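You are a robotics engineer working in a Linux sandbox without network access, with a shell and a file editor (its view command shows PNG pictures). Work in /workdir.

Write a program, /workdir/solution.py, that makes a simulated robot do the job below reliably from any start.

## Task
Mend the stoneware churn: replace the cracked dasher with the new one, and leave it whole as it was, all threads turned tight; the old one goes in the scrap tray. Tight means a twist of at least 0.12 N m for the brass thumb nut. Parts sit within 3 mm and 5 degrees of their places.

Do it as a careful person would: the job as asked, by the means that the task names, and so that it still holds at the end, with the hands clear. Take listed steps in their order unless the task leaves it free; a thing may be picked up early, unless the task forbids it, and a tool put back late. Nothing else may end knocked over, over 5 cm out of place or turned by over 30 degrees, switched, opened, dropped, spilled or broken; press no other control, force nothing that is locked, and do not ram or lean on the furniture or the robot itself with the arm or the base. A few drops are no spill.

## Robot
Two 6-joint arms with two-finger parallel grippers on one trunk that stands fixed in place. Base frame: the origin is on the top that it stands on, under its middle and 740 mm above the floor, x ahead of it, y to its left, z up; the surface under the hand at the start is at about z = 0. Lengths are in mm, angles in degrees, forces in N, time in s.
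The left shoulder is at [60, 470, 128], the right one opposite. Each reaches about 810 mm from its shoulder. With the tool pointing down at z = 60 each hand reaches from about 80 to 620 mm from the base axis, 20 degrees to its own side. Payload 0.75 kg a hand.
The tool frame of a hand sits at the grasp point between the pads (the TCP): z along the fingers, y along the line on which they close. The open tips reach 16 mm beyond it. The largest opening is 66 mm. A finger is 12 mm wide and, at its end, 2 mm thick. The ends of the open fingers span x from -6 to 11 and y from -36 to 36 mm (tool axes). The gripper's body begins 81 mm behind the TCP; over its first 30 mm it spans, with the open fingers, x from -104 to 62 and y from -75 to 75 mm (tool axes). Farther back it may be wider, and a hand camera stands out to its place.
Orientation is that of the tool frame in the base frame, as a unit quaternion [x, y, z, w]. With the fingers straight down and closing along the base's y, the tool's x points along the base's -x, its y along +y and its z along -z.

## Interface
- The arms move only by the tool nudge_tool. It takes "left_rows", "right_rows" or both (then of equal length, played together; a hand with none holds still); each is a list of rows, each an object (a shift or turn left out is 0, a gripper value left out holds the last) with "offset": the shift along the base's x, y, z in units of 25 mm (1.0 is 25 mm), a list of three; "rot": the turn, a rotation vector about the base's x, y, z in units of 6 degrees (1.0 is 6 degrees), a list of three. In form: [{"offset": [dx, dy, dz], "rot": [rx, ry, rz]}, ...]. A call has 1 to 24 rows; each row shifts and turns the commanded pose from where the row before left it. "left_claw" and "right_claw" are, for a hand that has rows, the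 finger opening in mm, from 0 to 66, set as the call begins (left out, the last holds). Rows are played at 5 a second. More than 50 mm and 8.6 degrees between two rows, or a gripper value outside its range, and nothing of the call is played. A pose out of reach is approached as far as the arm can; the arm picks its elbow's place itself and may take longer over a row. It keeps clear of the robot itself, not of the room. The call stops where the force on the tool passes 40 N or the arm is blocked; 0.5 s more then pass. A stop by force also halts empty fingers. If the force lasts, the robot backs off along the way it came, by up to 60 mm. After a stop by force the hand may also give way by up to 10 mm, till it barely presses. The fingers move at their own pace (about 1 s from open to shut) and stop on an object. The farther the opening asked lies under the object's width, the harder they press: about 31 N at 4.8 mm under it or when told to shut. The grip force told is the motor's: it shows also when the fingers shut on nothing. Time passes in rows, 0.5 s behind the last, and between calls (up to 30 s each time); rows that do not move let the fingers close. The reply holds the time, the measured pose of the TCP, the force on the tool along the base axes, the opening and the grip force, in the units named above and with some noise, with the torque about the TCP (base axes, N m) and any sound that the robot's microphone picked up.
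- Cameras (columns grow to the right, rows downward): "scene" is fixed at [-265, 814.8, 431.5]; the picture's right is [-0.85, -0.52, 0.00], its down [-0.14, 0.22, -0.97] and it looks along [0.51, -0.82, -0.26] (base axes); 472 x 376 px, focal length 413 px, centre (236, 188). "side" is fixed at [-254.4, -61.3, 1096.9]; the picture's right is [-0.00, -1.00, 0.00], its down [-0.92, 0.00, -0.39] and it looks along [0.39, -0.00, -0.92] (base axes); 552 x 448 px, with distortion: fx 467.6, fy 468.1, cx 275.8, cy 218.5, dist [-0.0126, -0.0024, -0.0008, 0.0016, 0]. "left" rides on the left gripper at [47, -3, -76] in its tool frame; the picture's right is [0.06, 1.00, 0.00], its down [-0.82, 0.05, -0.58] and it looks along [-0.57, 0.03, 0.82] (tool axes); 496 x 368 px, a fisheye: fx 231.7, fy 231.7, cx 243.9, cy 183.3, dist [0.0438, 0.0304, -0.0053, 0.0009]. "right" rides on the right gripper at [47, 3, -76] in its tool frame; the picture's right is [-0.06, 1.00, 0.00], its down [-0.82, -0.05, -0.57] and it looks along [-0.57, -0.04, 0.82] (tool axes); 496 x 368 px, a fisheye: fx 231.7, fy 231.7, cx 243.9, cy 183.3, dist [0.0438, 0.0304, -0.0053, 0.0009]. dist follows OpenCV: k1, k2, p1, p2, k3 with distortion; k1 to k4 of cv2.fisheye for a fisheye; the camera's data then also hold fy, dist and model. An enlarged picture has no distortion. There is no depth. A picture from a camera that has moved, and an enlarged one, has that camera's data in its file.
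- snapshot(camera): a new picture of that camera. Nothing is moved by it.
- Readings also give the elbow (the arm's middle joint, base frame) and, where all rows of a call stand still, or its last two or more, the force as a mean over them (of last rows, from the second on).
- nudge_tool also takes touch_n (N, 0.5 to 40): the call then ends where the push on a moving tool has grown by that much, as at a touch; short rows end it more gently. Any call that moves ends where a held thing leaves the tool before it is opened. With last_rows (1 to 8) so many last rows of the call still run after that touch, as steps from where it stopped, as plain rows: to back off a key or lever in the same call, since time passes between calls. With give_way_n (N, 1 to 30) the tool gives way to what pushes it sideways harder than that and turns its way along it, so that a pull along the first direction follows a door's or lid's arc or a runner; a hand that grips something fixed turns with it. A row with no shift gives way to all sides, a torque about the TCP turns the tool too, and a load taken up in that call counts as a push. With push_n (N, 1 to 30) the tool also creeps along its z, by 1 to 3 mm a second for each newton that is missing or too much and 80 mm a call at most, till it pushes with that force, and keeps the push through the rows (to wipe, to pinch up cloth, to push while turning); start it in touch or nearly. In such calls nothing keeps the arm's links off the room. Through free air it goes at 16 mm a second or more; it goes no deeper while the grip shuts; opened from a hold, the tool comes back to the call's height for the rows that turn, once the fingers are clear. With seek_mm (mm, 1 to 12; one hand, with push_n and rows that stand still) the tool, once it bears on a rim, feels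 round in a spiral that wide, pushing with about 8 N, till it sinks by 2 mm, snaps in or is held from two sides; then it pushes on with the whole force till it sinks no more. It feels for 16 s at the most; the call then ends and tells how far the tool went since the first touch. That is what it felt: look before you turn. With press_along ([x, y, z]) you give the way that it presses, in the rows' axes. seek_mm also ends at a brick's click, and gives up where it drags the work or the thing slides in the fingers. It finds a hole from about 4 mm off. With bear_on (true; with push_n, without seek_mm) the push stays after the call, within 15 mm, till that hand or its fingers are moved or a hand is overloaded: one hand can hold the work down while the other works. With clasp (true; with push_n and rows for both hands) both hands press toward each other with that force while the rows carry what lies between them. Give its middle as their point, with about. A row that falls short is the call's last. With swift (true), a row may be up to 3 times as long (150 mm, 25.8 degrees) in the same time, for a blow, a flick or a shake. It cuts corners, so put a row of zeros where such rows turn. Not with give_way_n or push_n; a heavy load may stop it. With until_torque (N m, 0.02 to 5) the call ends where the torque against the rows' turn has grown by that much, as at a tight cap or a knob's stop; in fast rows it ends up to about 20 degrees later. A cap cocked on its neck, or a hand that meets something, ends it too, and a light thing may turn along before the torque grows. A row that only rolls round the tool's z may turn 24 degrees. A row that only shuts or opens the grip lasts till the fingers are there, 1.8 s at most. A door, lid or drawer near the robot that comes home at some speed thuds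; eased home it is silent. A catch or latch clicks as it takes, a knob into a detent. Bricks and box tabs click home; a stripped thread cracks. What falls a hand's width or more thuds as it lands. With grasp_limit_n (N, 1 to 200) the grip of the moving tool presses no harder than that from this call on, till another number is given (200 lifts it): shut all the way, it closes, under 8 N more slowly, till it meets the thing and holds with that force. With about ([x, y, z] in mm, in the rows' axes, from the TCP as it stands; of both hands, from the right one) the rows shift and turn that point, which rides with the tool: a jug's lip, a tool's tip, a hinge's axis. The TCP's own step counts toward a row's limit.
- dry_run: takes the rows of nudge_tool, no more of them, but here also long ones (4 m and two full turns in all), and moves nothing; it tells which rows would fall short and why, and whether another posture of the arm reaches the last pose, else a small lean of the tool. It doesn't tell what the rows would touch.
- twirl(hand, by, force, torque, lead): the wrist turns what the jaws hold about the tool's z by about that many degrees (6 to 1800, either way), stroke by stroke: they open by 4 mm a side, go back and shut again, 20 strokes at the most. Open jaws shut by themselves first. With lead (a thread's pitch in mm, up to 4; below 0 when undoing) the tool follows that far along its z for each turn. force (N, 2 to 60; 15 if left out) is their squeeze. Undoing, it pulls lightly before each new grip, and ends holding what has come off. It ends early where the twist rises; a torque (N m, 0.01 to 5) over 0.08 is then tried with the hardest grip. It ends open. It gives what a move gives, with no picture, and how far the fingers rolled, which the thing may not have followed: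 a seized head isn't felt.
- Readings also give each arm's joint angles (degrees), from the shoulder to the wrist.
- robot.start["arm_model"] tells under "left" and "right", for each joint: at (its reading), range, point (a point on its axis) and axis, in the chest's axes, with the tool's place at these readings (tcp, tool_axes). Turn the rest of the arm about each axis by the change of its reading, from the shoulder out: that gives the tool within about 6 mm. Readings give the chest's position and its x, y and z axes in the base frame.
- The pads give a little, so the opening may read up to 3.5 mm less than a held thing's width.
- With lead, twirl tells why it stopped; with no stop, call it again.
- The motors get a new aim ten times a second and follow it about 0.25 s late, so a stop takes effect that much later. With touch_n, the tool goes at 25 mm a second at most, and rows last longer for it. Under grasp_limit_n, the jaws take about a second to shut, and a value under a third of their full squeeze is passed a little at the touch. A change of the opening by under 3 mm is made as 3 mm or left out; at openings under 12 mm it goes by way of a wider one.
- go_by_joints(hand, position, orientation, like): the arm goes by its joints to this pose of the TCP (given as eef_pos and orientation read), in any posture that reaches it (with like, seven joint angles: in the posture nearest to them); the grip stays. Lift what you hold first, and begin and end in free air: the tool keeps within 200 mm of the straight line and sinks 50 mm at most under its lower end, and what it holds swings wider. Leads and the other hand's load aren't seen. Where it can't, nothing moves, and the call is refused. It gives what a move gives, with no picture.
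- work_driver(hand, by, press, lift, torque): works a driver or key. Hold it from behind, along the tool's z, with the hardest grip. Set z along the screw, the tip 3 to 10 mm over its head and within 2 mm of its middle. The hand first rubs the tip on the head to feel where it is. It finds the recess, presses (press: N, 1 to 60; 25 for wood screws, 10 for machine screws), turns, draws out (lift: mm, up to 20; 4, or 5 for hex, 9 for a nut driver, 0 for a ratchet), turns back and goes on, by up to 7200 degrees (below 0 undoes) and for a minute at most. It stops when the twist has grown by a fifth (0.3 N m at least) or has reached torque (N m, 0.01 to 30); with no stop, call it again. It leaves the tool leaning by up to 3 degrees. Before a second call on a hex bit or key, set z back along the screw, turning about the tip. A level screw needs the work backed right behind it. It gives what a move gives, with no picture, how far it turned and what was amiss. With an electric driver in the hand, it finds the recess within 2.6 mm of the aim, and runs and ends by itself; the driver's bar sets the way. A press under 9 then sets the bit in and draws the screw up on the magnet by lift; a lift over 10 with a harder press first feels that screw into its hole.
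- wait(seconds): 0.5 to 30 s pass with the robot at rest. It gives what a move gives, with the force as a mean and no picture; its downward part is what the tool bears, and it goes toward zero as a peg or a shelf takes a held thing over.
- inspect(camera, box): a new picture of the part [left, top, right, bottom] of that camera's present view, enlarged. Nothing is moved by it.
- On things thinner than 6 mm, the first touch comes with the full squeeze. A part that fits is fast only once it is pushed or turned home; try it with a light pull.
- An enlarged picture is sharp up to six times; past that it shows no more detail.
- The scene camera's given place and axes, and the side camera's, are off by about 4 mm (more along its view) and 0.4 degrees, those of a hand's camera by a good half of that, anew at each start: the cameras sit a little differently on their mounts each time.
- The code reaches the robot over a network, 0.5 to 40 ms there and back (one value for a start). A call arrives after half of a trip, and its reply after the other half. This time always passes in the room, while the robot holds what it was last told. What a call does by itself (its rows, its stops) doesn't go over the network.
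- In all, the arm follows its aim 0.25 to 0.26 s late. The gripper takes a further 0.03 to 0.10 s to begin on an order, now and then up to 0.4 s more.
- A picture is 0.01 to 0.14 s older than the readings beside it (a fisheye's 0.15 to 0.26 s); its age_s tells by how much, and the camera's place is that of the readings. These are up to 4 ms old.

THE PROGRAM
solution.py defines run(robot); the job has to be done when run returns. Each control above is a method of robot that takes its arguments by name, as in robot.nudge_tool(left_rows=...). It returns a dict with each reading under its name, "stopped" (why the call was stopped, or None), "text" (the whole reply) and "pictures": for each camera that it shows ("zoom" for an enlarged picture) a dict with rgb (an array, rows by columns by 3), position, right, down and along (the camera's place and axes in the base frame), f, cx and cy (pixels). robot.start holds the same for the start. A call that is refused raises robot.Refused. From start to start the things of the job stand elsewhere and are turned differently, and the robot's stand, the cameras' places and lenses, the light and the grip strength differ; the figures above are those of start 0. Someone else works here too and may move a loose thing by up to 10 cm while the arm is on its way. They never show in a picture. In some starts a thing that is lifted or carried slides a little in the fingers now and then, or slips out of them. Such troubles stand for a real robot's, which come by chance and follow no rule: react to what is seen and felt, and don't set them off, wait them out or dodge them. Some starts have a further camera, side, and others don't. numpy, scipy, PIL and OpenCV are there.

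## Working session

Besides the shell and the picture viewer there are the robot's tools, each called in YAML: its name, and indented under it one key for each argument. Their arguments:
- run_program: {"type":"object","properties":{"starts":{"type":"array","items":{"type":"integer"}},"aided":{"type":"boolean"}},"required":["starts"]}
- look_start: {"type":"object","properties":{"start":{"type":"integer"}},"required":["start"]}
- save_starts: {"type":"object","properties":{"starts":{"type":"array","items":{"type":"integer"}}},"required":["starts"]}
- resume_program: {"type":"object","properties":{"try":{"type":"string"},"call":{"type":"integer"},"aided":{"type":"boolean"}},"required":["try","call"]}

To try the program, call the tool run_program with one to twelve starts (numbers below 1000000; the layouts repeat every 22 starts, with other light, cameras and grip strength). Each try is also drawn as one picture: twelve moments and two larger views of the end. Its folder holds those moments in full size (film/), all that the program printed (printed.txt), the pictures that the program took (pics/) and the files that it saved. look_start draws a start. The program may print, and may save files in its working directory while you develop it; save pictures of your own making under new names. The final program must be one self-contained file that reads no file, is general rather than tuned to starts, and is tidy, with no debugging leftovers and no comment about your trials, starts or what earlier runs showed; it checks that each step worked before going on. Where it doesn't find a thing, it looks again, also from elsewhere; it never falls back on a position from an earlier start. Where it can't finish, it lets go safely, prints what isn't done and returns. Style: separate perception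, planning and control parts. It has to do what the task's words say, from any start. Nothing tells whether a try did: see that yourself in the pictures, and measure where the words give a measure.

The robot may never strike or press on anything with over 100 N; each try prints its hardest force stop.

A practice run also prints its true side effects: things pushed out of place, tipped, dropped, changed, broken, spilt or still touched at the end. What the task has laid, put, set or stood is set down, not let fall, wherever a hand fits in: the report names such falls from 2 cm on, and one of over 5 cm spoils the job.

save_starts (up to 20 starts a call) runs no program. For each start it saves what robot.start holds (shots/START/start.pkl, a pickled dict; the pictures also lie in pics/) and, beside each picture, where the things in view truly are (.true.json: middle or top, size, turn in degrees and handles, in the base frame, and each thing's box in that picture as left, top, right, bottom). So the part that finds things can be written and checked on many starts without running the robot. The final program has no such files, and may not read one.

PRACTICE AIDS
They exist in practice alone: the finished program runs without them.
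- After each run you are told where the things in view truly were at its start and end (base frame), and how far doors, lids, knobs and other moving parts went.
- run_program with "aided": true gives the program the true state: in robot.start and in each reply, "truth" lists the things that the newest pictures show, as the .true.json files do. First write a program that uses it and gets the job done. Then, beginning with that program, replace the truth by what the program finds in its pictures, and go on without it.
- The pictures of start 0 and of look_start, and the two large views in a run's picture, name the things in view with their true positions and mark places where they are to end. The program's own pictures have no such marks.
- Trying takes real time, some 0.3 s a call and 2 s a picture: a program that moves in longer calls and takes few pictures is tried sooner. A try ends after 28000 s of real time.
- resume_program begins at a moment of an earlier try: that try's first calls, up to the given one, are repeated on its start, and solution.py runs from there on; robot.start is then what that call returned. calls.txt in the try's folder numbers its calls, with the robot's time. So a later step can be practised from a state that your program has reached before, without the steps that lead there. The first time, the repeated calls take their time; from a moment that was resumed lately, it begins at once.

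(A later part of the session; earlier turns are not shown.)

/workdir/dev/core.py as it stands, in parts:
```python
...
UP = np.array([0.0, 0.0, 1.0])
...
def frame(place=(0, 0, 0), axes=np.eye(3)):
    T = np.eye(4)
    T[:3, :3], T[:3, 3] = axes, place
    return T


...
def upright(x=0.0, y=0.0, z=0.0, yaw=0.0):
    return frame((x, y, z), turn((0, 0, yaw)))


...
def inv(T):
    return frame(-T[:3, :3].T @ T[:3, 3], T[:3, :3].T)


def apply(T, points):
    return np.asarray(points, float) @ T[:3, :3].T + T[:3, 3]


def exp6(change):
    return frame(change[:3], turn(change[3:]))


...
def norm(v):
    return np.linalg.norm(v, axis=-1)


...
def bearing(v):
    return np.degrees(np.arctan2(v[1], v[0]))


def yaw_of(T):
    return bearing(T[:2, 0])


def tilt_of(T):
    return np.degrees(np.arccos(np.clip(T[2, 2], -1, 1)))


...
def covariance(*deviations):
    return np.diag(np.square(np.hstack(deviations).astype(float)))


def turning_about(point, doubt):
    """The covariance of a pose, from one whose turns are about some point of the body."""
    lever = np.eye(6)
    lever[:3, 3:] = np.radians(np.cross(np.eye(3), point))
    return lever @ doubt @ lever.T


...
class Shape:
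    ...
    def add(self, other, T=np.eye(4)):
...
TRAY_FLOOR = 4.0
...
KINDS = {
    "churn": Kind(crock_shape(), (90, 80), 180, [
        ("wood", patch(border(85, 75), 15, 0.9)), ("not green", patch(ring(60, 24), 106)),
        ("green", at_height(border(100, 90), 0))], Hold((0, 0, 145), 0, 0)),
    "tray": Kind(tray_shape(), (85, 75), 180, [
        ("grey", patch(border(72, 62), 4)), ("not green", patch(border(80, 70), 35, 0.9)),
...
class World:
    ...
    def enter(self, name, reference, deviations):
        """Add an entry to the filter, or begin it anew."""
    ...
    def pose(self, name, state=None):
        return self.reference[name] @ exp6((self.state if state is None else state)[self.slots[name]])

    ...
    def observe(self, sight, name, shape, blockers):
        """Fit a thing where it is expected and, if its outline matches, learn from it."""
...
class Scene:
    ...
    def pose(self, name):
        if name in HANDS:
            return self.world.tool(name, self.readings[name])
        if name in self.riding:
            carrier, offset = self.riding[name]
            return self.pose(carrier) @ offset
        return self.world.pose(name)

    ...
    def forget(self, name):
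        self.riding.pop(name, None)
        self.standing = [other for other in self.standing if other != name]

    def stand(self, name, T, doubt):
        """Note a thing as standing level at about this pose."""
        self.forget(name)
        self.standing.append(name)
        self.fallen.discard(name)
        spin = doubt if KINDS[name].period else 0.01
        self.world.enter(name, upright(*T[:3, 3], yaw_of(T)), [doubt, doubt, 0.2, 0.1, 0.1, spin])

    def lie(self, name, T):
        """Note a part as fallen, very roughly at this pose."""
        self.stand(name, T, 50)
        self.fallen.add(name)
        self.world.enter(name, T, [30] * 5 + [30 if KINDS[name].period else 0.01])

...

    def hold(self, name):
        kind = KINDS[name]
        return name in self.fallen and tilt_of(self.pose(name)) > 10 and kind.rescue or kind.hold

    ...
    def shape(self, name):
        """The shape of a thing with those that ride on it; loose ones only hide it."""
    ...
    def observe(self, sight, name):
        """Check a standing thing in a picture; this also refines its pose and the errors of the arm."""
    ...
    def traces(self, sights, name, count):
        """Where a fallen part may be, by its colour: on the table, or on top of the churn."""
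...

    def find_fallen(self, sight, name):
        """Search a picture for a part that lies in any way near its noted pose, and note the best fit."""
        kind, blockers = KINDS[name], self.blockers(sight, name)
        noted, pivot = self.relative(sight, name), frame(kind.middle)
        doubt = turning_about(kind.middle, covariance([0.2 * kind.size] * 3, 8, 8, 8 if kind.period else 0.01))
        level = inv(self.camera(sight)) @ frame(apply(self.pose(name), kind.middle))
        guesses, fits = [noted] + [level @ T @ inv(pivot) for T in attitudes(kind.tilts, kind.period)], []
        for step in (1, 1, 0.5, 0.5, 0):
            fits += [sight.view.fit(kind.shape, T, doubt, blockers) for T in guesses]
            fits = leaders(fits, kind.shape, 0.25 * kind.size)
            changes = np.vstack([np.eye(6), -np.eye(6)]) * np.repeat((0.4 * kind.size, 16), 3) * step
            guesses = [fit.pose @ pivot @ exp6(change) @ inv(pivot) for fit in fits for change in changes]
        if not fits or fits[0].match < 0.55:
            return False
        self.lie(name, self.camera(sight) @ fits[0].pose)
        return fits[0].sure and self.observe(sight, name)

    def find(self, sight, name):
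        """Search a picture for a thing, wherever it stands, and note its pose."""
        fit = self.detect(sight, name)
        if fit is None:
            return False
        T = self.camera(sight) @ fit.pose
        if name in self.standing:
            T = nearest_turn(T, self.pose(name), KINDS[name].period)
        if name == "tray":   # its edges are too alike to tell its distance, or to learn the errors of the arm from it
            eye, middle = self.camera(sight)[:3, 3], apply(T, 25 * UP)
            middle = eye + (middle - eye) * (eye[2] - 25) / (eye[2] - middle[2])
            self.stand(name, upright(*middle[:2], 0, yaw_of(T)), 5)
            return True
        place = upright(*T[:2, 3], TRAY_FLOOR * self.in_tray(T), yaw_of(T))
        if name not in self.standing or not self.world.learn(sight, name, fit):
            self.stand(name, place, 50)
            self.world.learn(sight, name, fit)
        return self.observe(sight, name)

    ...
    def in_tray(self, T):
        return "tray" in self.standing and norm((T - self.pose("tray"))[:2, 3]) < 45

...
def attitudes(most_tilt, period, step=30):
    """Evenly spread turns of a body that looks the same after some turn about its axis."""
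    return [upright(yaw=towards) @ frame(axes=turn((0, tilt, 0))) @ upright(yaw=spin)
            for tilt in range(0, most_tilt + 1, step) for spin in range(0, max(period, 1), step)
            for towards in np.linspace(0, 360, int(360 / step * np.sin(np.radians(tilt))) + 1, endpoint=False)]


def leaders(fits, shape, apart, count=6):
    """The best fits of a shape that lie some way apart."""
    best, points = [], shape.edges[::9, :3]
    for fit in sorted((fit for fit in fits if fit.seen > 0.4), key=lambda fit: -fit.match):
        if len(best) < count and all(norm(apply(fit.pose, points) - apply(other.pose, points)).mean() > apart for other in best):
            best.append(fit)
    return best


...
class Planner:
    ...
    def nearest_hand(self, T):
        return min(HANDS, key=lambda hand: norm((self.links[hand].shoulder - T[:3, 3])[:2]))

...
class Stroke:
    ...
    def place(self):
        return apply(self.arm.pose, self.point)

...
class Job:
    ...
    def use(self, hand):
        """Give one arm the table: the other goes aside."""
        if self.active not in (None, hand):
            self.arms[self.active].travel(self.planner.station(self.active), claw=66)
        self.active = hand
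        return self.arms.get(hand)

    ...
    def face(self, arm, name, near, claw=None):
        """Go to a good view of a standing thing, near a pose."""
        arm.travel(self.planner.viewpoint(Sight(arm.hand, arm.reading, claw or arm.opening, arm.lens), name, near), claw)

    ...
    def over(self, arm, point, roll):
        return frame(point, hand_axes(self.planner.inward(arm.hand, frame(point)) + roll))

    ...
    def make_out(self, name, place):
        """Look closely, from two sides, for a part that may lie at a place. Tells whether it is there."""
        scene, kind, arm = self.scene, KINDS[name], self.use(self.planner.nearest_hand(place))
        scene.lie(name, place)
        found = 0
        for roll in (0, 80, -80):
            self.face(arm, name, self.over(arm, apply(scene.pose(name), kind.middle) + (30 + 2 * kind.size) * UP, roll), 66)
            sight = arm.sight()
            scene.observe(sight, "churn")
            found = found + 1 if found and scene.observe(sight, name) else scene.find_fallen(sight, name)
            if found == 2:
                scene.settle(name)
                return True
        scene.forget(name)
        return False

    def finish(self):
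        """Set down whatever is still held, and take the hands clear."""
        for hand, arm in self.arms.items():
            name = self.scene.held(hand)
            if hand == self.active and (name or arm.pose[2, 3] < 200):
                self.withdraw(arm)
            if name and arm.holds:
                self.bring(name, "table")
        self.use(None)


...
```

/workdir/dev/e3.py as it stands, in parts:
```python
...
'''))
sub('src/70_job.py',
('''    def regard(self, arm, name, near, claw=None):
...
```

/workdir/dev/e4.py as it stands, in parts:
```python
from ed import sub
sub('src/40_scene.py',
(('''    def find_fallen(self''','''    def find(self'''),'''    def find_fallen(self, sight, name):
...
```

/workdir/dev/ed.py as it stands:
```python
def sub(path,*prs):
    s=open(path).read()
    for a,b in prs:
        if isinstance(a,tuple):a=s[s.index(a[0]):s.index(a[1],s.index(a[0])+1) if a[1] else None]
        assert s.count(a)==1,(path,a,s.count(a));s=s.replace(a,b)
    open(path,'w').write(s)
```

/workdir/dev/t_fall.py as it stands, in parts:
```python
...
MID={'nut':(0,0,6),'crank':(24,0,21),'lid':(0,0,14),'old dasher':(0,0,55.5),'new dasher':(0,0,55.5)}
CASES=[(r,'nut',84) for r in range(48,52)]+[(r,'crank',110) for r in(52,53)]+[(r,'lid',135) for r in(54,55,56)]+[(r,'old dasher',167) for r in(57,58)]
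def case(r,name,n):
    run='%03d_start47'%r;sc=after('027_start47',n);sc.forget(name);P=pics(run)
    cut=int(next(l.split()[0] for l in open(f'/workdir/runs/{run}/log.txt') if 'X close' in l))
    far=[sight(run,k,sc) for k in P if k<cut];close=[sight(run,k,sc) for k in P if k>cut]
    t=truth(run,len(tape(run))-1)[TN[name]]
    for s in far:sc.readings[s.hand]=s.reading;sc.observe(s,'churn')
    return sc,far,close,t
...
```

```bash
cd /workdir/dev; cat > e5.py <<'E'
from ed import sub
sub('src/40_scene.py',
(('''    def find_fallen(self''','''    def find(self'''),'''    def likenesses(self, sight, name, doubt):
        """Some poses near the noted place of a part, turned in any way, at which it matches a picture."""
        kind, blockers, camera = KINDS[name], self.blockers(sight, name), self.camera(sight)
        pivot, level = frame(kind.middle), inv(camera) @ frame(apply(self.pose(name), kind.middle))
        guesses, fits = [level @ T @ inv(pivot) for T in attitudes(kind.tilts, kind.period)], []
        for step in (1, 1, 0.5, 0):
            fits = leaders(fits + [sight.view.fit(kind.shape, T, doubt, blockers) for T in guesses], kind)
            changes = np.vstack([np.eye(6), -np.eye(6)]) * np.repeat((0.4 * kind.size, 16), 3) * step
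            guesses = [fit.pose @ pivot @ exp6(change) @ inv(pivot) for fit in fits for change in changes]
        return [camera @ fit.pose for fit in fits]

    def find_fallen(self, sights, name):
        """Search some pictures for a part near its noted place, and note the pose that suits all of them."""
        kind = KINDS[name]
        spin = 1 if kind.period else 0.01
        wide = turning_about(kind.middle, covariance([0.2 * kind.size] * 3, 8, 8, 8 * spin))
        slack = turning_about(kind.middle, covariance([0.5] * 3, 1, 1, spin))
        views = [(sight.view, self.camera(sight), self.blockers(sight, name)) for sight in sights]

        def tried(T):
            doubt, fits = wide, []
            for view, camera, blockers in 3 * views:
                fits.append(view.fit(kind.shape, inv(camera) @ T, doubt, blockers))
                T, doubt = camera @ fits[-1].pose, fits[-1].doubt + slack
            match, seen = np.array([(fit.match, fit.seen) for fit in fits[-len(views):]]).T
            return match @ seen / max(seen.sum(), 1.5), T

        options = [tried(T) for sight in sights for T in self.likenesses(sight, name, wide)]
        match, T = max(options, key=lambda option: option[0], default=(0, None))
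        if match < 0.7:
            self.forget(name)
            return False
        self.lie(name, T, 3)
        for sight in sights:
            self.observe(sight, name)
        T = self.pose(name)
        if tilt_of(T) < 5 and abs(T[2, 3] - TRAY_FLOOR * self.in_tray(T)) < 6:
            self.stand(name, upright(*T[:2, 3], TRAY_FLOOR * self.in_tray(T), yaw_of(T)), 3)
        return True

'''),
(('''    def lie(self''','''    def hold(self'''),'''    def lie(self, name, T, doubt):
        """Note a part as fallen, at about this pose."""
        self.stand(name, T, doubt)
        self.fallen.add(name)
        self.world.enter(name, T, [doubt] * 5 + [doubt if KINDS[name].period else 0.01])

'''),
(('''def leaders(''','''    return best
'''),'''def leaders(fits, kind, count=6):
    """The best fits of a thing that lie some way apart."""
    best, points = [], kind.shape.edges[::9, :3]
    for fit in sorted((fit for fit in fits if fit.seen > 0.4), key=lambda fit: -fit.match):
        gaps = [norm(apply(fit.pose, points) - apply(other.pose, points)).mean() for other in best]
        if len(best) < count and min(gaps, default=np.inf) > 0.25 * kind.size:
            best.append(fit)
'''))
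sub('src/70_job.py',
(('''        """Look closely, from two sides''','''    def finish(self'''),'''        """Look closely, from three sides, for a part that may lie at a place. Tells whether it is there."""
        scene, kind, arm = self.scene, KINDS[name], self.use(self.planner.nearest_hand(place))
        scene.lie(name, place, 30)
        sights = []
        for roll in (80, -80, 0):
            self.face(arm, name, self.over(arm, apply(place, kind.middle) + (30 + 2 * kind.size) * UP, roll), 66)
            sights.append(arm.sight())
            scene.observe(sights[-1], "churn")
        return scene.find_fallen(sights, name)

'''))
E
python e5.py; python build.py; cat > t_fall2.py <<'E'
from t_fall import *
import core,builtins
L=[]
def mx(*a,**k):
    if isinstance(a[0],list) and a[0] and isinstance(a[0][0],tuple) and len(a[0][0])==2 and 'default' in k:L[:]=sorted(a[0],key=lambda o:-o[0])
    return builtins.max(*a,**k)
core.max=mx
for r,name,n in CASES:
    if sys.argv[1:] and str(r) not in sys.argv[1:]:continue
    sc,far,close,t=case(r,name,n);kind=KINDS[name];c=np.array(t['centre']);tr=[apply(p,kind.middle) for p in sc.traces(far,name,3)]
    m=min(tr+[c+(25,25,-5)*np.array(1.3)],key=lambda p:norm(p-c));close=[s for s in close if s.view.fisheye]
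    for s in close:sc.observe(s,'churn')
    t0=time.time();sc.lie(name,frame(m-kind.middle),30);ok=sc.find_fallen(close,name);T=sc.pose(name) if ok else L[0][1]
    ax=lambda T:T[:3,2]
    others=[o for o in L if abs(ax(o[1])@ax(L[0][1]))<.96 or norm(apply(o[1],kind.middle)-apply(L[0][1],kind.middle))>8]
    print(r,name,t['tilt'],'start',m-c,ok,'fallen' if name in sc.fallen else 'stands','%.2f vs %.2f (%d)'%(L[0][0],others[0][0] if others else 0,len(L)-len(others)),apply(T,MID[name])-c,'tilt %.0f to %.0f'%(tilt_of(T),bearing(T[:3,2])),'%.0fs'%(time.time()-t0))
E
export OMP_NUM_THREADS=1 OPENBLAS_NUM_THREADS=1; (python t_fall2.py 48 49 50 51 52 54 > /tmp/o1 &  python t_fall2.py 53 55 56 57 58 >/tmp/o2; wait); cat /tmp/o1 /tmp/o2
```

```text
48 nut 90 start [10. -3. -7.] True fallen 0.92 vs 0.70 (8) [ 2. -2. -1.] tilt 91 to 19 17s
49 nut 180 start [-1. -5.  1.] True fallen 0.93 vs 0.87 (11) [ 2. -2. -0.] tilt 3 to 1 17s
50 nut 30 start [ 6.  1. -5.] True fallen 0.94 vs 0.74 (14) [ 3. -2.  0.] tilt 30 to 32 12s
51 nut 0 start [ 0. -3.  1.] True stands 0.94 vs 0.51 (16) [ 6. -5.  0.] tilt 0 to 0 11s
52 crank 0 start [ 5. -2. -1.] True stands 0.90 vs 0.66 (6) [ 0. -1.  0.] tilt 0 to 0 40s
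54 lid 48 start [ 35. -14. -22.] True fallen 0.95 vs 0.54 (10) [ 3. -2.  0.] tilt 48 to 58 22s
53 crank 90 start [ 10. -28.   7.] True fallen 0.81 vs 0.80 (5) [ 3. -3. -0.] tilt 90 to 58 44s
55 lid 11 start [ 19. -22.   7.] True fallen 0.92 vs 0.39 (17) [ 3. -3. -1.] tilt 11 to 48 19s
56 lid 12 start [ 7. 17.  7.] True fallen 0.92 vs 0.00 (18) [ 3. -2. -1.] tilt 12 to 49 18s
57 old dasher 90 start [  5.  40. -14.] True fallen 0.90 vs 0.52 (4) [ 1. -2.  0.] tilt 90 to -177 22s
58 old dasher 90 start [32. 32. -6.] True fallen 0.81 vs 0.43 (3) [ 1. -1.  1.] tilt 90 to -69 22s
```

```bash
cd /workdir/dev; ls; wc -l src/*; cat src/70_job.py
```

```text
__pycache__
ba.py
ba2.py
build.py
core.py
data.py
dbg.py
drop_queue.txt
e2.py
e3.py
e4.py
e5.py
ed.py
err1.py
geo1.py
geo2.pkl
geo2.py
geo3.py
geo4.py
geo5.py
geo6.py
kin.pkl
kin.py
lay.py
lib0.py
meas
mock.py
mv.py
ov.py
rec_meas.py
rec_states.py
replay.py
rp.py
scenes
src
src_v1
src_v2
src_v3
src_v4
src_v5
src_v6
st.py
states
t1.py
t_aim.py
t_band.py
t_bias.py
t_churn.py
t_col.py
t_crank.py
t_det.py
t_det2.py
t_edge.py
t_ekf.py
t_ekf0.py
t_eq.py
t_f2.py
t_fall.py
t_fall2.py
t_find.py
t_flex.py
t_flex2.py
t_fric.py
t_held.py
t_inn.py
t_j.py
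t_joint.py
t_kp.py
t_lead.py
t_lead2.py
t_m.py
t_map.py
t_meas.py
t_nut.py
t_obs1.py
t_obs2.py
t_off.py
t_ov.py
t_plan.py
t_rel.py
t_stiff.py
t_stiff2.py
t_sum.py
t_tray.py
t_tray2.py
t_tray3.py
t_vis.py
t_vis2.py
t_vis3.py
t_vis4.py
t_wb.py
t_x5.py
tape.py
tape_lib.py
vis.py
x1.py
x2.py
x3.py
x4.py
x5.py
x_drop.py
x_trials.py
xlib.py
   128 src/10_geometry.py
   297 src/20_shapes.py
   186 src/25_parts.py
   164 src/30_estimate.py
   383 src/40_scene.py
   301 src/50_plan.py
   205 src/60_control.py
   517 src/70_job.py
  2181 total
# ============================================================================
# Control: the job
# ============================================================================

class Job:
    STROKE = 300.0   # of the wrist on the nut
    PITCH = 1.0      # of its thread
    THREAD = 6.0     # the height by which the nut rises till it is free
    TIGHT = 0.25     # N m; well over what is asked, since friction blurs the reading
    ASIDE = 0.3      # of the wrist's axis from what it turns
    PLAY = 6.0       # of the crank on the hexagon
    BELOW = {"lid": "new dasher", "crank": "new dasher", "nut": "crank"}   # the part that each is lined up with
    LAST_LEDGE = 123.0   # below this height of its foot, nothing is left for a part to catch on
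    TRIES = 6        # of each step

    def __init__(self, robot):
        self.scene = Scene(World(robot.start))
        self.planner = Planner(self.scene)
        self.arms = {hand: Arm(robot, self.scene, self.planner, hand) for hand in HANDS}
        self.troubles = (Trouble, robot.Refused)
        self.active = None
        self.missing = {}    # things that have to be found again, and where they were
        self.home_yaw = {}   # of the parts on the churn, as they were
        self.undone = 0.0    # the height by which the strokes have raised the nut

    def use(self, hand):
        """Give one arm the table: the other goes aside."""
        if self.active not in (None, hand):
            self.arms[self.active].travel(self.planner.station(self.active), claw=66)
        self.active = hand
        return self.arms.get(hand)

    def churn_arm(self):
        return self.use(self.planner.nearest_hand(self.scene.pose("churn")))

    # ---- looking ----

    def look_round(self):
        """Pictures of the whole table, from both hands."""
        sights = []
        for hand in sorted(HANDS, key=lambda hand: hand != self.active):
            for station in ((65, 400), (105, 220, -10), (55, 220, -10), ()):
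                self.use(hand).travel(self.planner.station(hand, *station), claw=66)
                sights.append(self.arms[hand].sight())
        return sights

    def look_at(self, place):
        """Pictures of the table round a place."""
        arm, sights = self.use(self.planner.nearest_hand(place)), []
        for shift in (-90, 90):
            arm.travel(self.planner.overlook(arm.hand, place, shift), claw=66)
            sights.append(arm.sight())
        return sights

    def survey(self):
        """Find all things, and learn the errors of both arms on the churn."""
        scene = self.scene
        for hand, arm in self.arms.items():
            arm.travel(self.planner.station(hand), claw=66)
        sights = self.look_round()
        scene.map_table(sights)
        for name in ("old dasher", "lid", "crank", "nut"):
            scene.ride(name, "churn", upright(z=KINDS[name].seat), loose=False)
        sights += self.search("churn", scene.propose(sights, "churn", 4))
        sights += self.search("churn", [scene.pose("churn")], next(hand for hand in HANDS if hand != self.active))
        scene.map_table(sights)
        for place in scene.propose(sights, "leaflet", 1):
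            scene.stand("leaflet", place, 5)
        self.search("tray", scene.propose(sights, "tray", 3))
        self.search("new dasher", scene.propose(sights, "new dasher", 4))

    def search(self, name, places, hand=None):
        """Look for a thing from above at some likely places, and from beside them; the likeliest come first."""
        sights = []
        for k, side in sorted(product(range(len(places)), (0, 1, -1)), key=lambda view: view[0] + 0.9 * abs(view[1])):
            arm = self.use(hand or self.planner.nearest_hand(places[k]))
            shift = side * (190 if self.scene.held(arm.hand) else 90)
            arm.travel(self.planner.overlook(arm.hand, places[k], shift), claw=66)
            sights.append(arm.sight())
            if (self.scene.find if hand else self.scene.spot)(sights[-1], name):
                self.missing.pop(name, None)
                return sights
        raise Trouble(f"the {name} isn't to be seen")

    def check(self, arm, name):
        """Look at a standing thing from where the hand is. If it was moved, the plan is void."""
        before, sight = self.scene.pose(name), arm.sight()
        if not self.scene.spot(sight, name):
            self.missing[name] = before
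            raise Trouble(f"the {name} doesn't show where it was")
        if norm((self.scene.pose(name) - before)[:2, 3]) > 25:
            raise Trouble(f"the {name} has moved")
        return sight

    def face(self, arm, name, near, claw=None):
        """Go to a good view of a standing thing, near a pose."""
        arm.travel(self.planner.viewpoint(Sight(arm.hand, arm.reading, claw or arm.opening, arm.lens), name, near), claw)

    def regard(self, arm, name, near, claw=None):
        self.face(arm, name, near, claw)
        return self.check(arm, name)

    def gauge(self, arm, name, sight=None):
        """Measure how a part sits on the churn or in the hand."""
        if self.scene.carrier(name) == arm.hand:
            self.feel(arm, name)
        if not self.scene.measure(sight or arm.sight(name), name):
            raise Trouble(f"the {name} doesn't show where it should")
        return self.scene.riding[name][1]

    @staticmethod
    def feel(arm, name):
        if not arm.holds:
            raise Trouble(f"the fingers don't hold the {name}")

    def over(self, arm, point, roll):
        return frame(point, hand_axes(self.planner.inward(arm.hand, frame(point)) + roll))

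    def over_churn(self, arm, roll=0, height=215):
        return self.over(arm, apply(self.scene.pose("churn"), height * UP), roll)

    def find_crank(self):
        """The nut may take the crank along as it turns."""
        arm = self.churn_arm()
        self.gauge(arm, "crank", self.regard(arm, "churn", self.over_churn(arm), 50))

    def get_to_know_churn(self):
        """Close looks with the hand turned three ways tell the churn, its parts and the wrist apart."""
        arm = self.churn_arm()
        for roll, height in ((70, 215), (0, 205), (-70, 205)):
            arm.travel(self.over_churn(arm, roll, height), claw=50)
            sight = self.check(arm, "churn")
            for name in ("crank", "lid", "nut"):
                self.home_yaw[name] = yaw_of(self.gauge(arm, name, sight))
        self.home_yaw["new dasher"] = self.home_yaw["crank"]
        self.scene.ride("old dasher", "churn", upright(z=KINDS["old dasher"].seat, yaw=self.home_yaw["crank"]), loose=False)

    # ---- taking and leaving ----

    def take_hold(self, arm, name, grasp):
        """Close the fingers on a part, with the hand turned as in a planned grasp."""
        scene, kind, hold = self.scene, KINDS[name], self.scene.hold(name)
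        seated, planned = scene.carrier(name) == "churn", scene.pose(name)

        def goal():
            T = scene.pose(name)
            turned = upright(yaw=yaw_of(T @ inv(planned)) if name in ("crank", *scene.fallen) else 0)
            return frame(apply(T, hold.point)) @ turned @ frame(-apply(planned, hold.point)) @ grasp

        stroke = Stroke(arm, grasp[:3, 2])
        if seated:
            self.regard(arm, "churn", backed(grasp, 55), kind.opening)
            if norm(log6(inv(arm.pose) @ backed(goal(), 55))) > 20:
                arm.travel(backed(goal(), 55))
                scene.observe(arm.sight(), "churn")
            if not kind.top:
                self.gauge(arm, name)
        else:
            arm.travel(backed(goal(), 70), kind.opening)
            self.check(arm, name)
            stroke.run(goal(), 25, tolerance=32)
            arm.pause()
            self.check(arm, name)
        if not stroke.run(goal(), 25) and stroke.gap(goal()) > 3:
            raise Trouble(f"the fingers didn't get down round the {name}")
        stroke.line_up(goal(), 1.0 if name == "nut" else 1.6, 2.5 if name == "nut" else 3.5)
        arm.grip(hold)
        self.feel(arm, name)

    def lift(self, arm, name):
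        """Raise the part that the fingers have closed on, until it is free."""
        scene, start = self.scene, arm.pose
        height = ROD_TOP + 14 - scene.riding[name][1][2, 3] if name in scene.riding else 45
        stroke = Stroke(arm, UP)
        if not stroke.run(raised(start, height), 4, 7, height - 5):
            raise Trouble(f"the {name} doesn't come off")
        scene.ride(name, arm.hand, inv(start) @ scene.pose(name))
        if not stroke.run(raised(start, height + 20), 22, 10, 20):
            raise Trouble(f"the {name} catches on its way up")
        arm.pause()
        self.gauge(arm, name)

    def let_go(self, arm, name):
        arm.relax()
        arm.move(backed(arm.pose, 60), before=3, after=2, claw=KINDS[name].opening)

    def placing(self, arm, name, place, support):
        options = self.planner.placings(arm.hand, name, self.scene.riding[name][1], place, support)
        if not options:
            raise Trouble(f"the hand can't bring the {name} to its place")
        return options[0][1]

    def set_down(self, arm, name, place, support):
        """Stand the held part on the table or in the tray."""
        scene = self.scene
        if support == "tray":
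            self.regard(arm, "tray", raised(self.placing(arm, name, place, support), 130))
            place = raised(scene.pose("tray"), TRAY_FLOOR)
        goal = self.placing(arm, name, place, support)
        arm.travel(raised(goal, 50))
        landing = goal @ scene.riding[name][1]
        self.feel(arm, name)
        scene.measure(arm.sight(name), name)
        goal = landing @ inv(scene.riding[name][1])
        stroke = Stroke(arm, -UP)
        if not stroke.run(goal, 25, tolerance=9):
            raise Trouble(f"something is under the {name}")
        stroke.touch_down(goal)
        self.feel(arm, name)
        left_at = scene.pose(name)
        scene.stand(name, upright(*left_at[:2, 3], place[2, 3], yaw_of(left_at)), 2 + tilt_of(landing) / 5)
        self.let_go(arm, name)
        self.check(arm, name)

    def seat_pose(self, name):
        """Where a part belongs, lined up with what it goes over."""
        scene, kind = self.scene, KINDS[name]
        churn = scene.pose("churn")
        place = churn @ upright(z=kind.seat, yaw=self.home_yaw.get(name, 0))
        if name in self.BELOW:
            below = nearest_turn(scene.pose(self.BELOW[name]), place, 180)
            middle = apply(below, (KINDS["crank"].seat - KINDS[self.BELOW[name]].seat) * UP)
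            place = upright(*middle[:2], place[2, 3], yaw_of(below if name == "crank" else place))
        return upright(*place[:3, 3], yaw_of(place))

    def rest(self, name):
        """How far above its seat a part is left."""
        return self.THREAD if name == "nut" else 0.0

    def fit_on(self, arm, name):
        """Lower the held part over the rod until it is on its seat; the nut only until it sits on the thread."""
        scene, kind = self.scene, KINDS[name]
        entry, hover = kind.entry - kind.seat, ROD_TOP + 14 - kind.seat
        rest = self.rest(name)
        goal = self.placing(arm, name, self.seat_pose(name), "churn")
        turned = upright(yaw=yaw_of(inv(self.seat_pose(name)) @ goal @ scene.riding[name][1]))

        def aim():
            offset = scene.riding[name][1]
            return nearest_turn(self.seat_pose(name) @ turned, goal @ offset, kind.period) @ inv(offset)

        self.regard(arm, "churn", raised(goal, hover + 10))
        if name in self.BELOW:
            scene.measure(arm.sight(self.BELOW[name]), self.BELOW[name])
        arm.travel(raised(aim(), hover))
        self.gauge(arm, name)
        scene.observe(arm.sight(), "churn")
        goal = aim()
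        stroke = Stroke(arm, -UP, scene.riding[name][1][:3, 3])
        stroke.run(raised(goal, entry + 4), 8)
        stroke.line_up(goal, 0.4 if name in ("crank", "nut") else 0.7)
        twist = 4 if name == "crank" else 0
        if (stroke.work_in(raised(goal, max(self.LAST_LEDGE - kind.seat, rest + 2)), 2, twist)
                and stroke.work_in(raised(goal, max(rest + 2, 6)), 16, twist)):
            stroke.touch_down(raised(goal, rest))
        self.feel(arm, name)
        if stroke.gap(goal) > rest + 3:
            raise Trouble(f"the {name} didn't go down to its seat")
        left_at = inv(scene.pose("churn")) @ scene.pose(name)
        scene.ride(name, "churn", upright(*apply(inv(scene.pose("churn")), self.seat_pose(name)[:3, 3] + rest * UP), yaw_of(left_at)))
        scene.world.loosen("churn", [1.5, 1.5, 0, 0, 0, 1])
        self.let_go(arm, name)
        self.check(arm, "churn")
        self.gauge(arm, name)

    def target(self, name, where):
        if where == "churn":
            return self.seat_pose(name), where
        if where == "tray":
            return raised(self.scene.pose("tray"), TRAY_FLOOR), where
        return self.planner.parking(name, self.planner.nearest_hand(self.scene.pose("churn"))), None

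    def arrived(self, name, where):
        scene = self.scene
        if where == "churn":
            return scene.seated(name, self.rest(name))
        return name in scene.standing and name not in scene.fallen and (where == "table" or scene.in_tray(scene.pose(name)))

    def bring(self, name, where):
        """Bring a part to the churn, the tray or the table, if need be by way of a place between the hands."""
        for _ in range(5):
            if self.arrived(name, where):
                return
            hand, grasp, (place, support) = self.planner.next_leg(name, self.target(name, where))
            arm = self.use(hand)
            if grasp is not None:
                self.take_hold(arm, name, grasp)
                self.lift(arm, name)
            if support == "churn":
                self.fit_on(arm, name)
            else:
                self.set_down(arm, name, place, support)
        raise Trouble(f"the {name} didn't get to the {where}")

    # ---- turning ----

    def over_nut(self, arm, roll):
        nut = self.scene.pose("nut")
        return KINDS["nut"].hold.grasp(nut, hand_axes(self.planner.inward(arm.hand, nut) + roll), self.ASIDE)

    def turn_nut(self, arm, angle, **options):
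        """Turn the held nut, following its thread. Tells whether the wrist went all the way."""
        start = polar(arm.link, arm.reading)[3]
        ran = arm.roll(angle, rise=self.PITCH * angle / 360, **options)
        height = self.scene.height("nut") + self.PITCH * (polar(arm.link, arm.reading)[3] - start) / 360
        middle = self.scene.riding["nut"][1][:2, 3]
        self.scene.ride("nut", "churn", upright(*middle, KINDS["nut"].seat + np.clip(height, 0, self.THREAD)))
        if height < 1.5:
            self.scene.loose.add("crank")
        self.feel(arm, "nut")
        return ran

    def regrip_nut(self, arm, roll):
        """Let go of the nut, turn the wrist back, look, and take it again: lightly while it runs free."""
        arm.roll(roll - polar(arm.link, arm.reading)[3], before=2, after=1, claw=KINDS["nut"].opening)
        self.scene.world.loosen("churn", [0.7, 0.7, 0, 0, 0, 1])
        self.gauge(arm, "nut", self.check(arm, "churn"))
        Stroke(arm, -UP).line_up(self.over_nut(arm, roll), 1.0, 2.5, lean=1.2)
        arm.grip(KINDS["nut"].hold, light=self.scene.height("nut") > 1.2)
        self.feel(arm, "nut")

    def undo_nut(self):
        """Turn the nut till it has been seen near the end of its thread, and one stroke more; then lift it."""
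        if not self.scene.seated("nut", self.THREAD):
            return
        arm = self.churn_arm()
        self.take_hold(arm, "nut", self.over_nut(arm, -self.STROKE / 2))
        for _ in range(14):
            last = self.scene.height("nut") > self.THREAD - 1.2
            self.turn_nut(arm, self.STROKE)
            self.undone += self.PITCH * self.STROKE / 360
            if last and self.undone > self.THREAD + 0.5:
                arm.grip(KINDS["nut"].hold)
                self.lift(arm, "nut")
                return
            self.regrip_nut(arm, -self.STROKE / 2)
        raise Trouble("the nut doesn't come up its thread")

    def wind_up(self, arm):
        """Turn the nut on by degrees. Tells whether it then bears the full twist."""
        for _ in range(12):
            arm.pause()
            if arm.torque[2] > self.TIGHT:
                return True
            if polar(arm.link, arm.reading)[3] < -162:
                break
            arm.roll(-2.5)
        return False

    def tighten_nut(self):
        self.bring("nut", "churn")
        arm = self.churn_arm()
        self.take_hold(arm, "nut", self.over_nut(arm, self.STROKE / 2))
        for _ in range(16):
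            ran = self.turn_nut(arm, -self.STROKE, step=22 if self.scene.height("nut") > 2.2 else 8, until_torque=0.12)
            if not ran and self.wind_up(arm):
                break
            self.regrip_nut(arm, self.STROKE / 2)
        else:
            raise Trouble("the nut doesn't get tight")
        arm.play([arm.order] * 3, KINDS["nut"].opening)   # under the twist, so that nothing turns it back
        self.let_go(arm, "nut")
        self.check(arm, "churn")
        self.gauge(arm, "nut")
        if not self.scene.seated("nut"):
            raise Trouble("the nut is stuck above its seat")

    def turn_crank_home(self):
        """Turn the crank to where it pointed; going a little past leaves the dasher in line with it."""
        self.bring("crank", "churn")
        for _ in range(4):
            off = wrap(self.home_yaw["crank"] - yaw_of(self.scene.riding["crank"][1]))
            if abs(off) < 2.5:
                return
            arm, crank = self.churn_arm(), self.scene.pose("crank")
            angle = off + np.sign(off) * self.PLAY
            grasps = [(cost + (polar(arm.link, T)[3] + angle) ** 2 / 9000, T)
                      for cost, T in self.planner.grasps(arm.hand, "crank", crank, "churn", 0)
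                      if abs(polar(arm.link, T)[3] + angle) < 163]
            if not grasps:
                raise Trouble("the hand can't turn the crank")
            self.take_hold(arm, "crank", KINDS["crank"].hold.grasp(crank, min(grasps, key=first)[1][:3, :3], self.ASIDE))
            arm.roll(angle, step=8)
            arm.roll(off - angle)
            for name in ("crank", "new dasher"):
                offset = self.scene.riding[name][1]
                self.scene.ride(name, "churn", upright(yaw=self.home_yaw["crank"] - yaw_of(offset)) @ offset)
            self.let_go(arm, "crank")
            self.check(arm, "churn")
            self.gauge(arm, "crank")
        raise Trouble("the crank doesn't point where it did")

    def look_over(self):
        """See that the crank still points the right way and that all parts are on their seats."""
        self.find_crank()
        self.turn_crank_home()
        for name in ("lid", "crank", "nut"):
            self.gauge(self.churn_arm(), name)
            if not self.scene.seated(name):
                raise Trouble(f"the {name} isn't on its seat")

    # ---- after trouble ----

    def attempt(self, step, part=None):
        """Do a step; after trouble draw back, find what is amiss, and take it up again. Tells whether it was done."""
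        for count in range(self.TRIES):
            try:
                if count:
                    self.recover(part)
                step()
                return True
            except self.troubles as trouble:
                print(f"Setback: {trouble}.")
        return False

    def recover(self, part):
        if self.active:
            self.withdraw(self.arms[self.active])
        for name in sorted({*self.missing, *filter(None, [part])}, key=list(KINDS).index):
            self.locate(name)

    def withdraw(self, arm):
        """Draw the hand back from its work. A part that it still holds is kept."""
        scene, name = self.scene, self.scene.held(arm.hand)
        arm.reset_order()
        if name and arm.holds:
            T = scene.pose(name)
            rise = (ROD_TOP + 20 if scene.over_churn(T) else 50) - T[2, 3]
            arm.relax()
            if not Stroke(arm, UP).work_in(raised(arm.pose, rise), 12):
                raise Trouble(f"the {name} is stuck")
            return
        if name:
            self.missing[name] = scene.pose(name)
            scene.forget(name)
        arm.relax(claw=min(arm.opening + 16, 66) if arm.shut else None)
        if arm.pose[2, 3] < 240:
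            Stroke(arm, -arm.pose[:3, 2]).run(backed(arm.pose, 70), 25, 12, 10)

    def locate(self, name):
        """Find a thing afresh: in the hand, near where it was, or anywhere on the table."""
        scene = self.scene
        if scene.carrier(name) in HANDS:
            if not scene.measure(self.arms[scene.carrier(name)].sight(name), name):
                self.bring(name, "table")
            return
        last = self.missing[name] if name in self.missing else self.missing.setdefault(name, scene.pose(name))
        if KINDS[name].seat:
            self.hunt(name, last)
            del self.missing[name]
            return
        try:
            self.search(name, [last])
        except Trouble:
            self.search(name, scene.propose(self.look_round(), name, 3))

    def hunt(self, name, last):
        """Find a part that may have fallen: back on the rod, or lying in any way."""
        scene, sights = self.scene, []
        if scene.over_churn(last):
            arm = self.churn_arm()
            for roll in (0, 70, -70):
                scene.ride(name, "churn", upright(z=KINDS[name].seat))
                self.face(arm, "churn", self.over_churn(arm, roll, 215 if name in ("nut", "crank") else 260), 66)
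                sights.append(arm.sight())
                scene.spot(sights[-1], "churn")
                if scene.find_on_churn(sights[-1], name) and scene.measure(arm.sight(name), name):
                    return
        scene.forget(name)
        for look in (lambda: sights or self.look_at(last), self.look_round):
            if any(self.make_out(name, place) for place in scene.traces(look(), name, 3)):
                return
        raise Trouble(f"the {name} isn't to be seen")

    def make_out(self, name, place):
        """Look closely, from three sides, for a part that may lie at a place. Tells whether it is there."""
        scene, kind, arm = self.scene, KINDS[name], self.use(self.planner.nearest_hand(place))
        scene.lie(name, place, 30)
        sights = []
        for roll in (80, -80, 0):
            self.face(arm, name, self.over(arm, apply(place, kind.middle) + (30 + 2 * kind.size) * UP, roll), 66)
            sights.append(arm.sight())
            scene.observe(sights[-1], "churn")
        return scene.find_fallen(sights, name)

    def finish(self):
        """Set down whatever is still held, and take the hands clear."""
        for hand, arm in self.arms.items():
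            name = self.scene.held(hand)
            if hand == self.active and (name or arm.pose[2, 3] < 200):
                self.withdraw(arm)
            if name and arm.holds:
                self.bring(name, "table")
        self.use(None)


def run(robot):
    job = Job(robot)

    def moving(name, where):
        return f"bring the {name} to the {where}", partial(job.bring, name, where), name

    steps = [
        ("find the things", job.survey, None),
        ("measure the churn", job.get_to_know_churn, None),
        ("undo the nut", job.undo_nut, "nut"),
        moving("nut", "table"),
        ("see where the crank points", job.find_crank, "crank"),
        moving("crank", "table"), moving("lid", "table"), moving("old dasher", "tray"),
        moving("new dasher", "churn"), moving("lid", "churn"),
        ("put the crank back as it was", job.turn_crank_home, "crank"),
        ("put the nut on and tighten it", job.tighten_nut, "nut"),
        ("look the churn over", job.look_over, None)]
    while steps and job.attempt(*steps[0][1:]):
        del steps[0]
    left = [text for text, _, _ in steps] + ["take the hands clear"] * (not job.attempt(job.finish))
    print(f"Not done: {'; '.join(left)}." if left else "The churn is mended.")
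```

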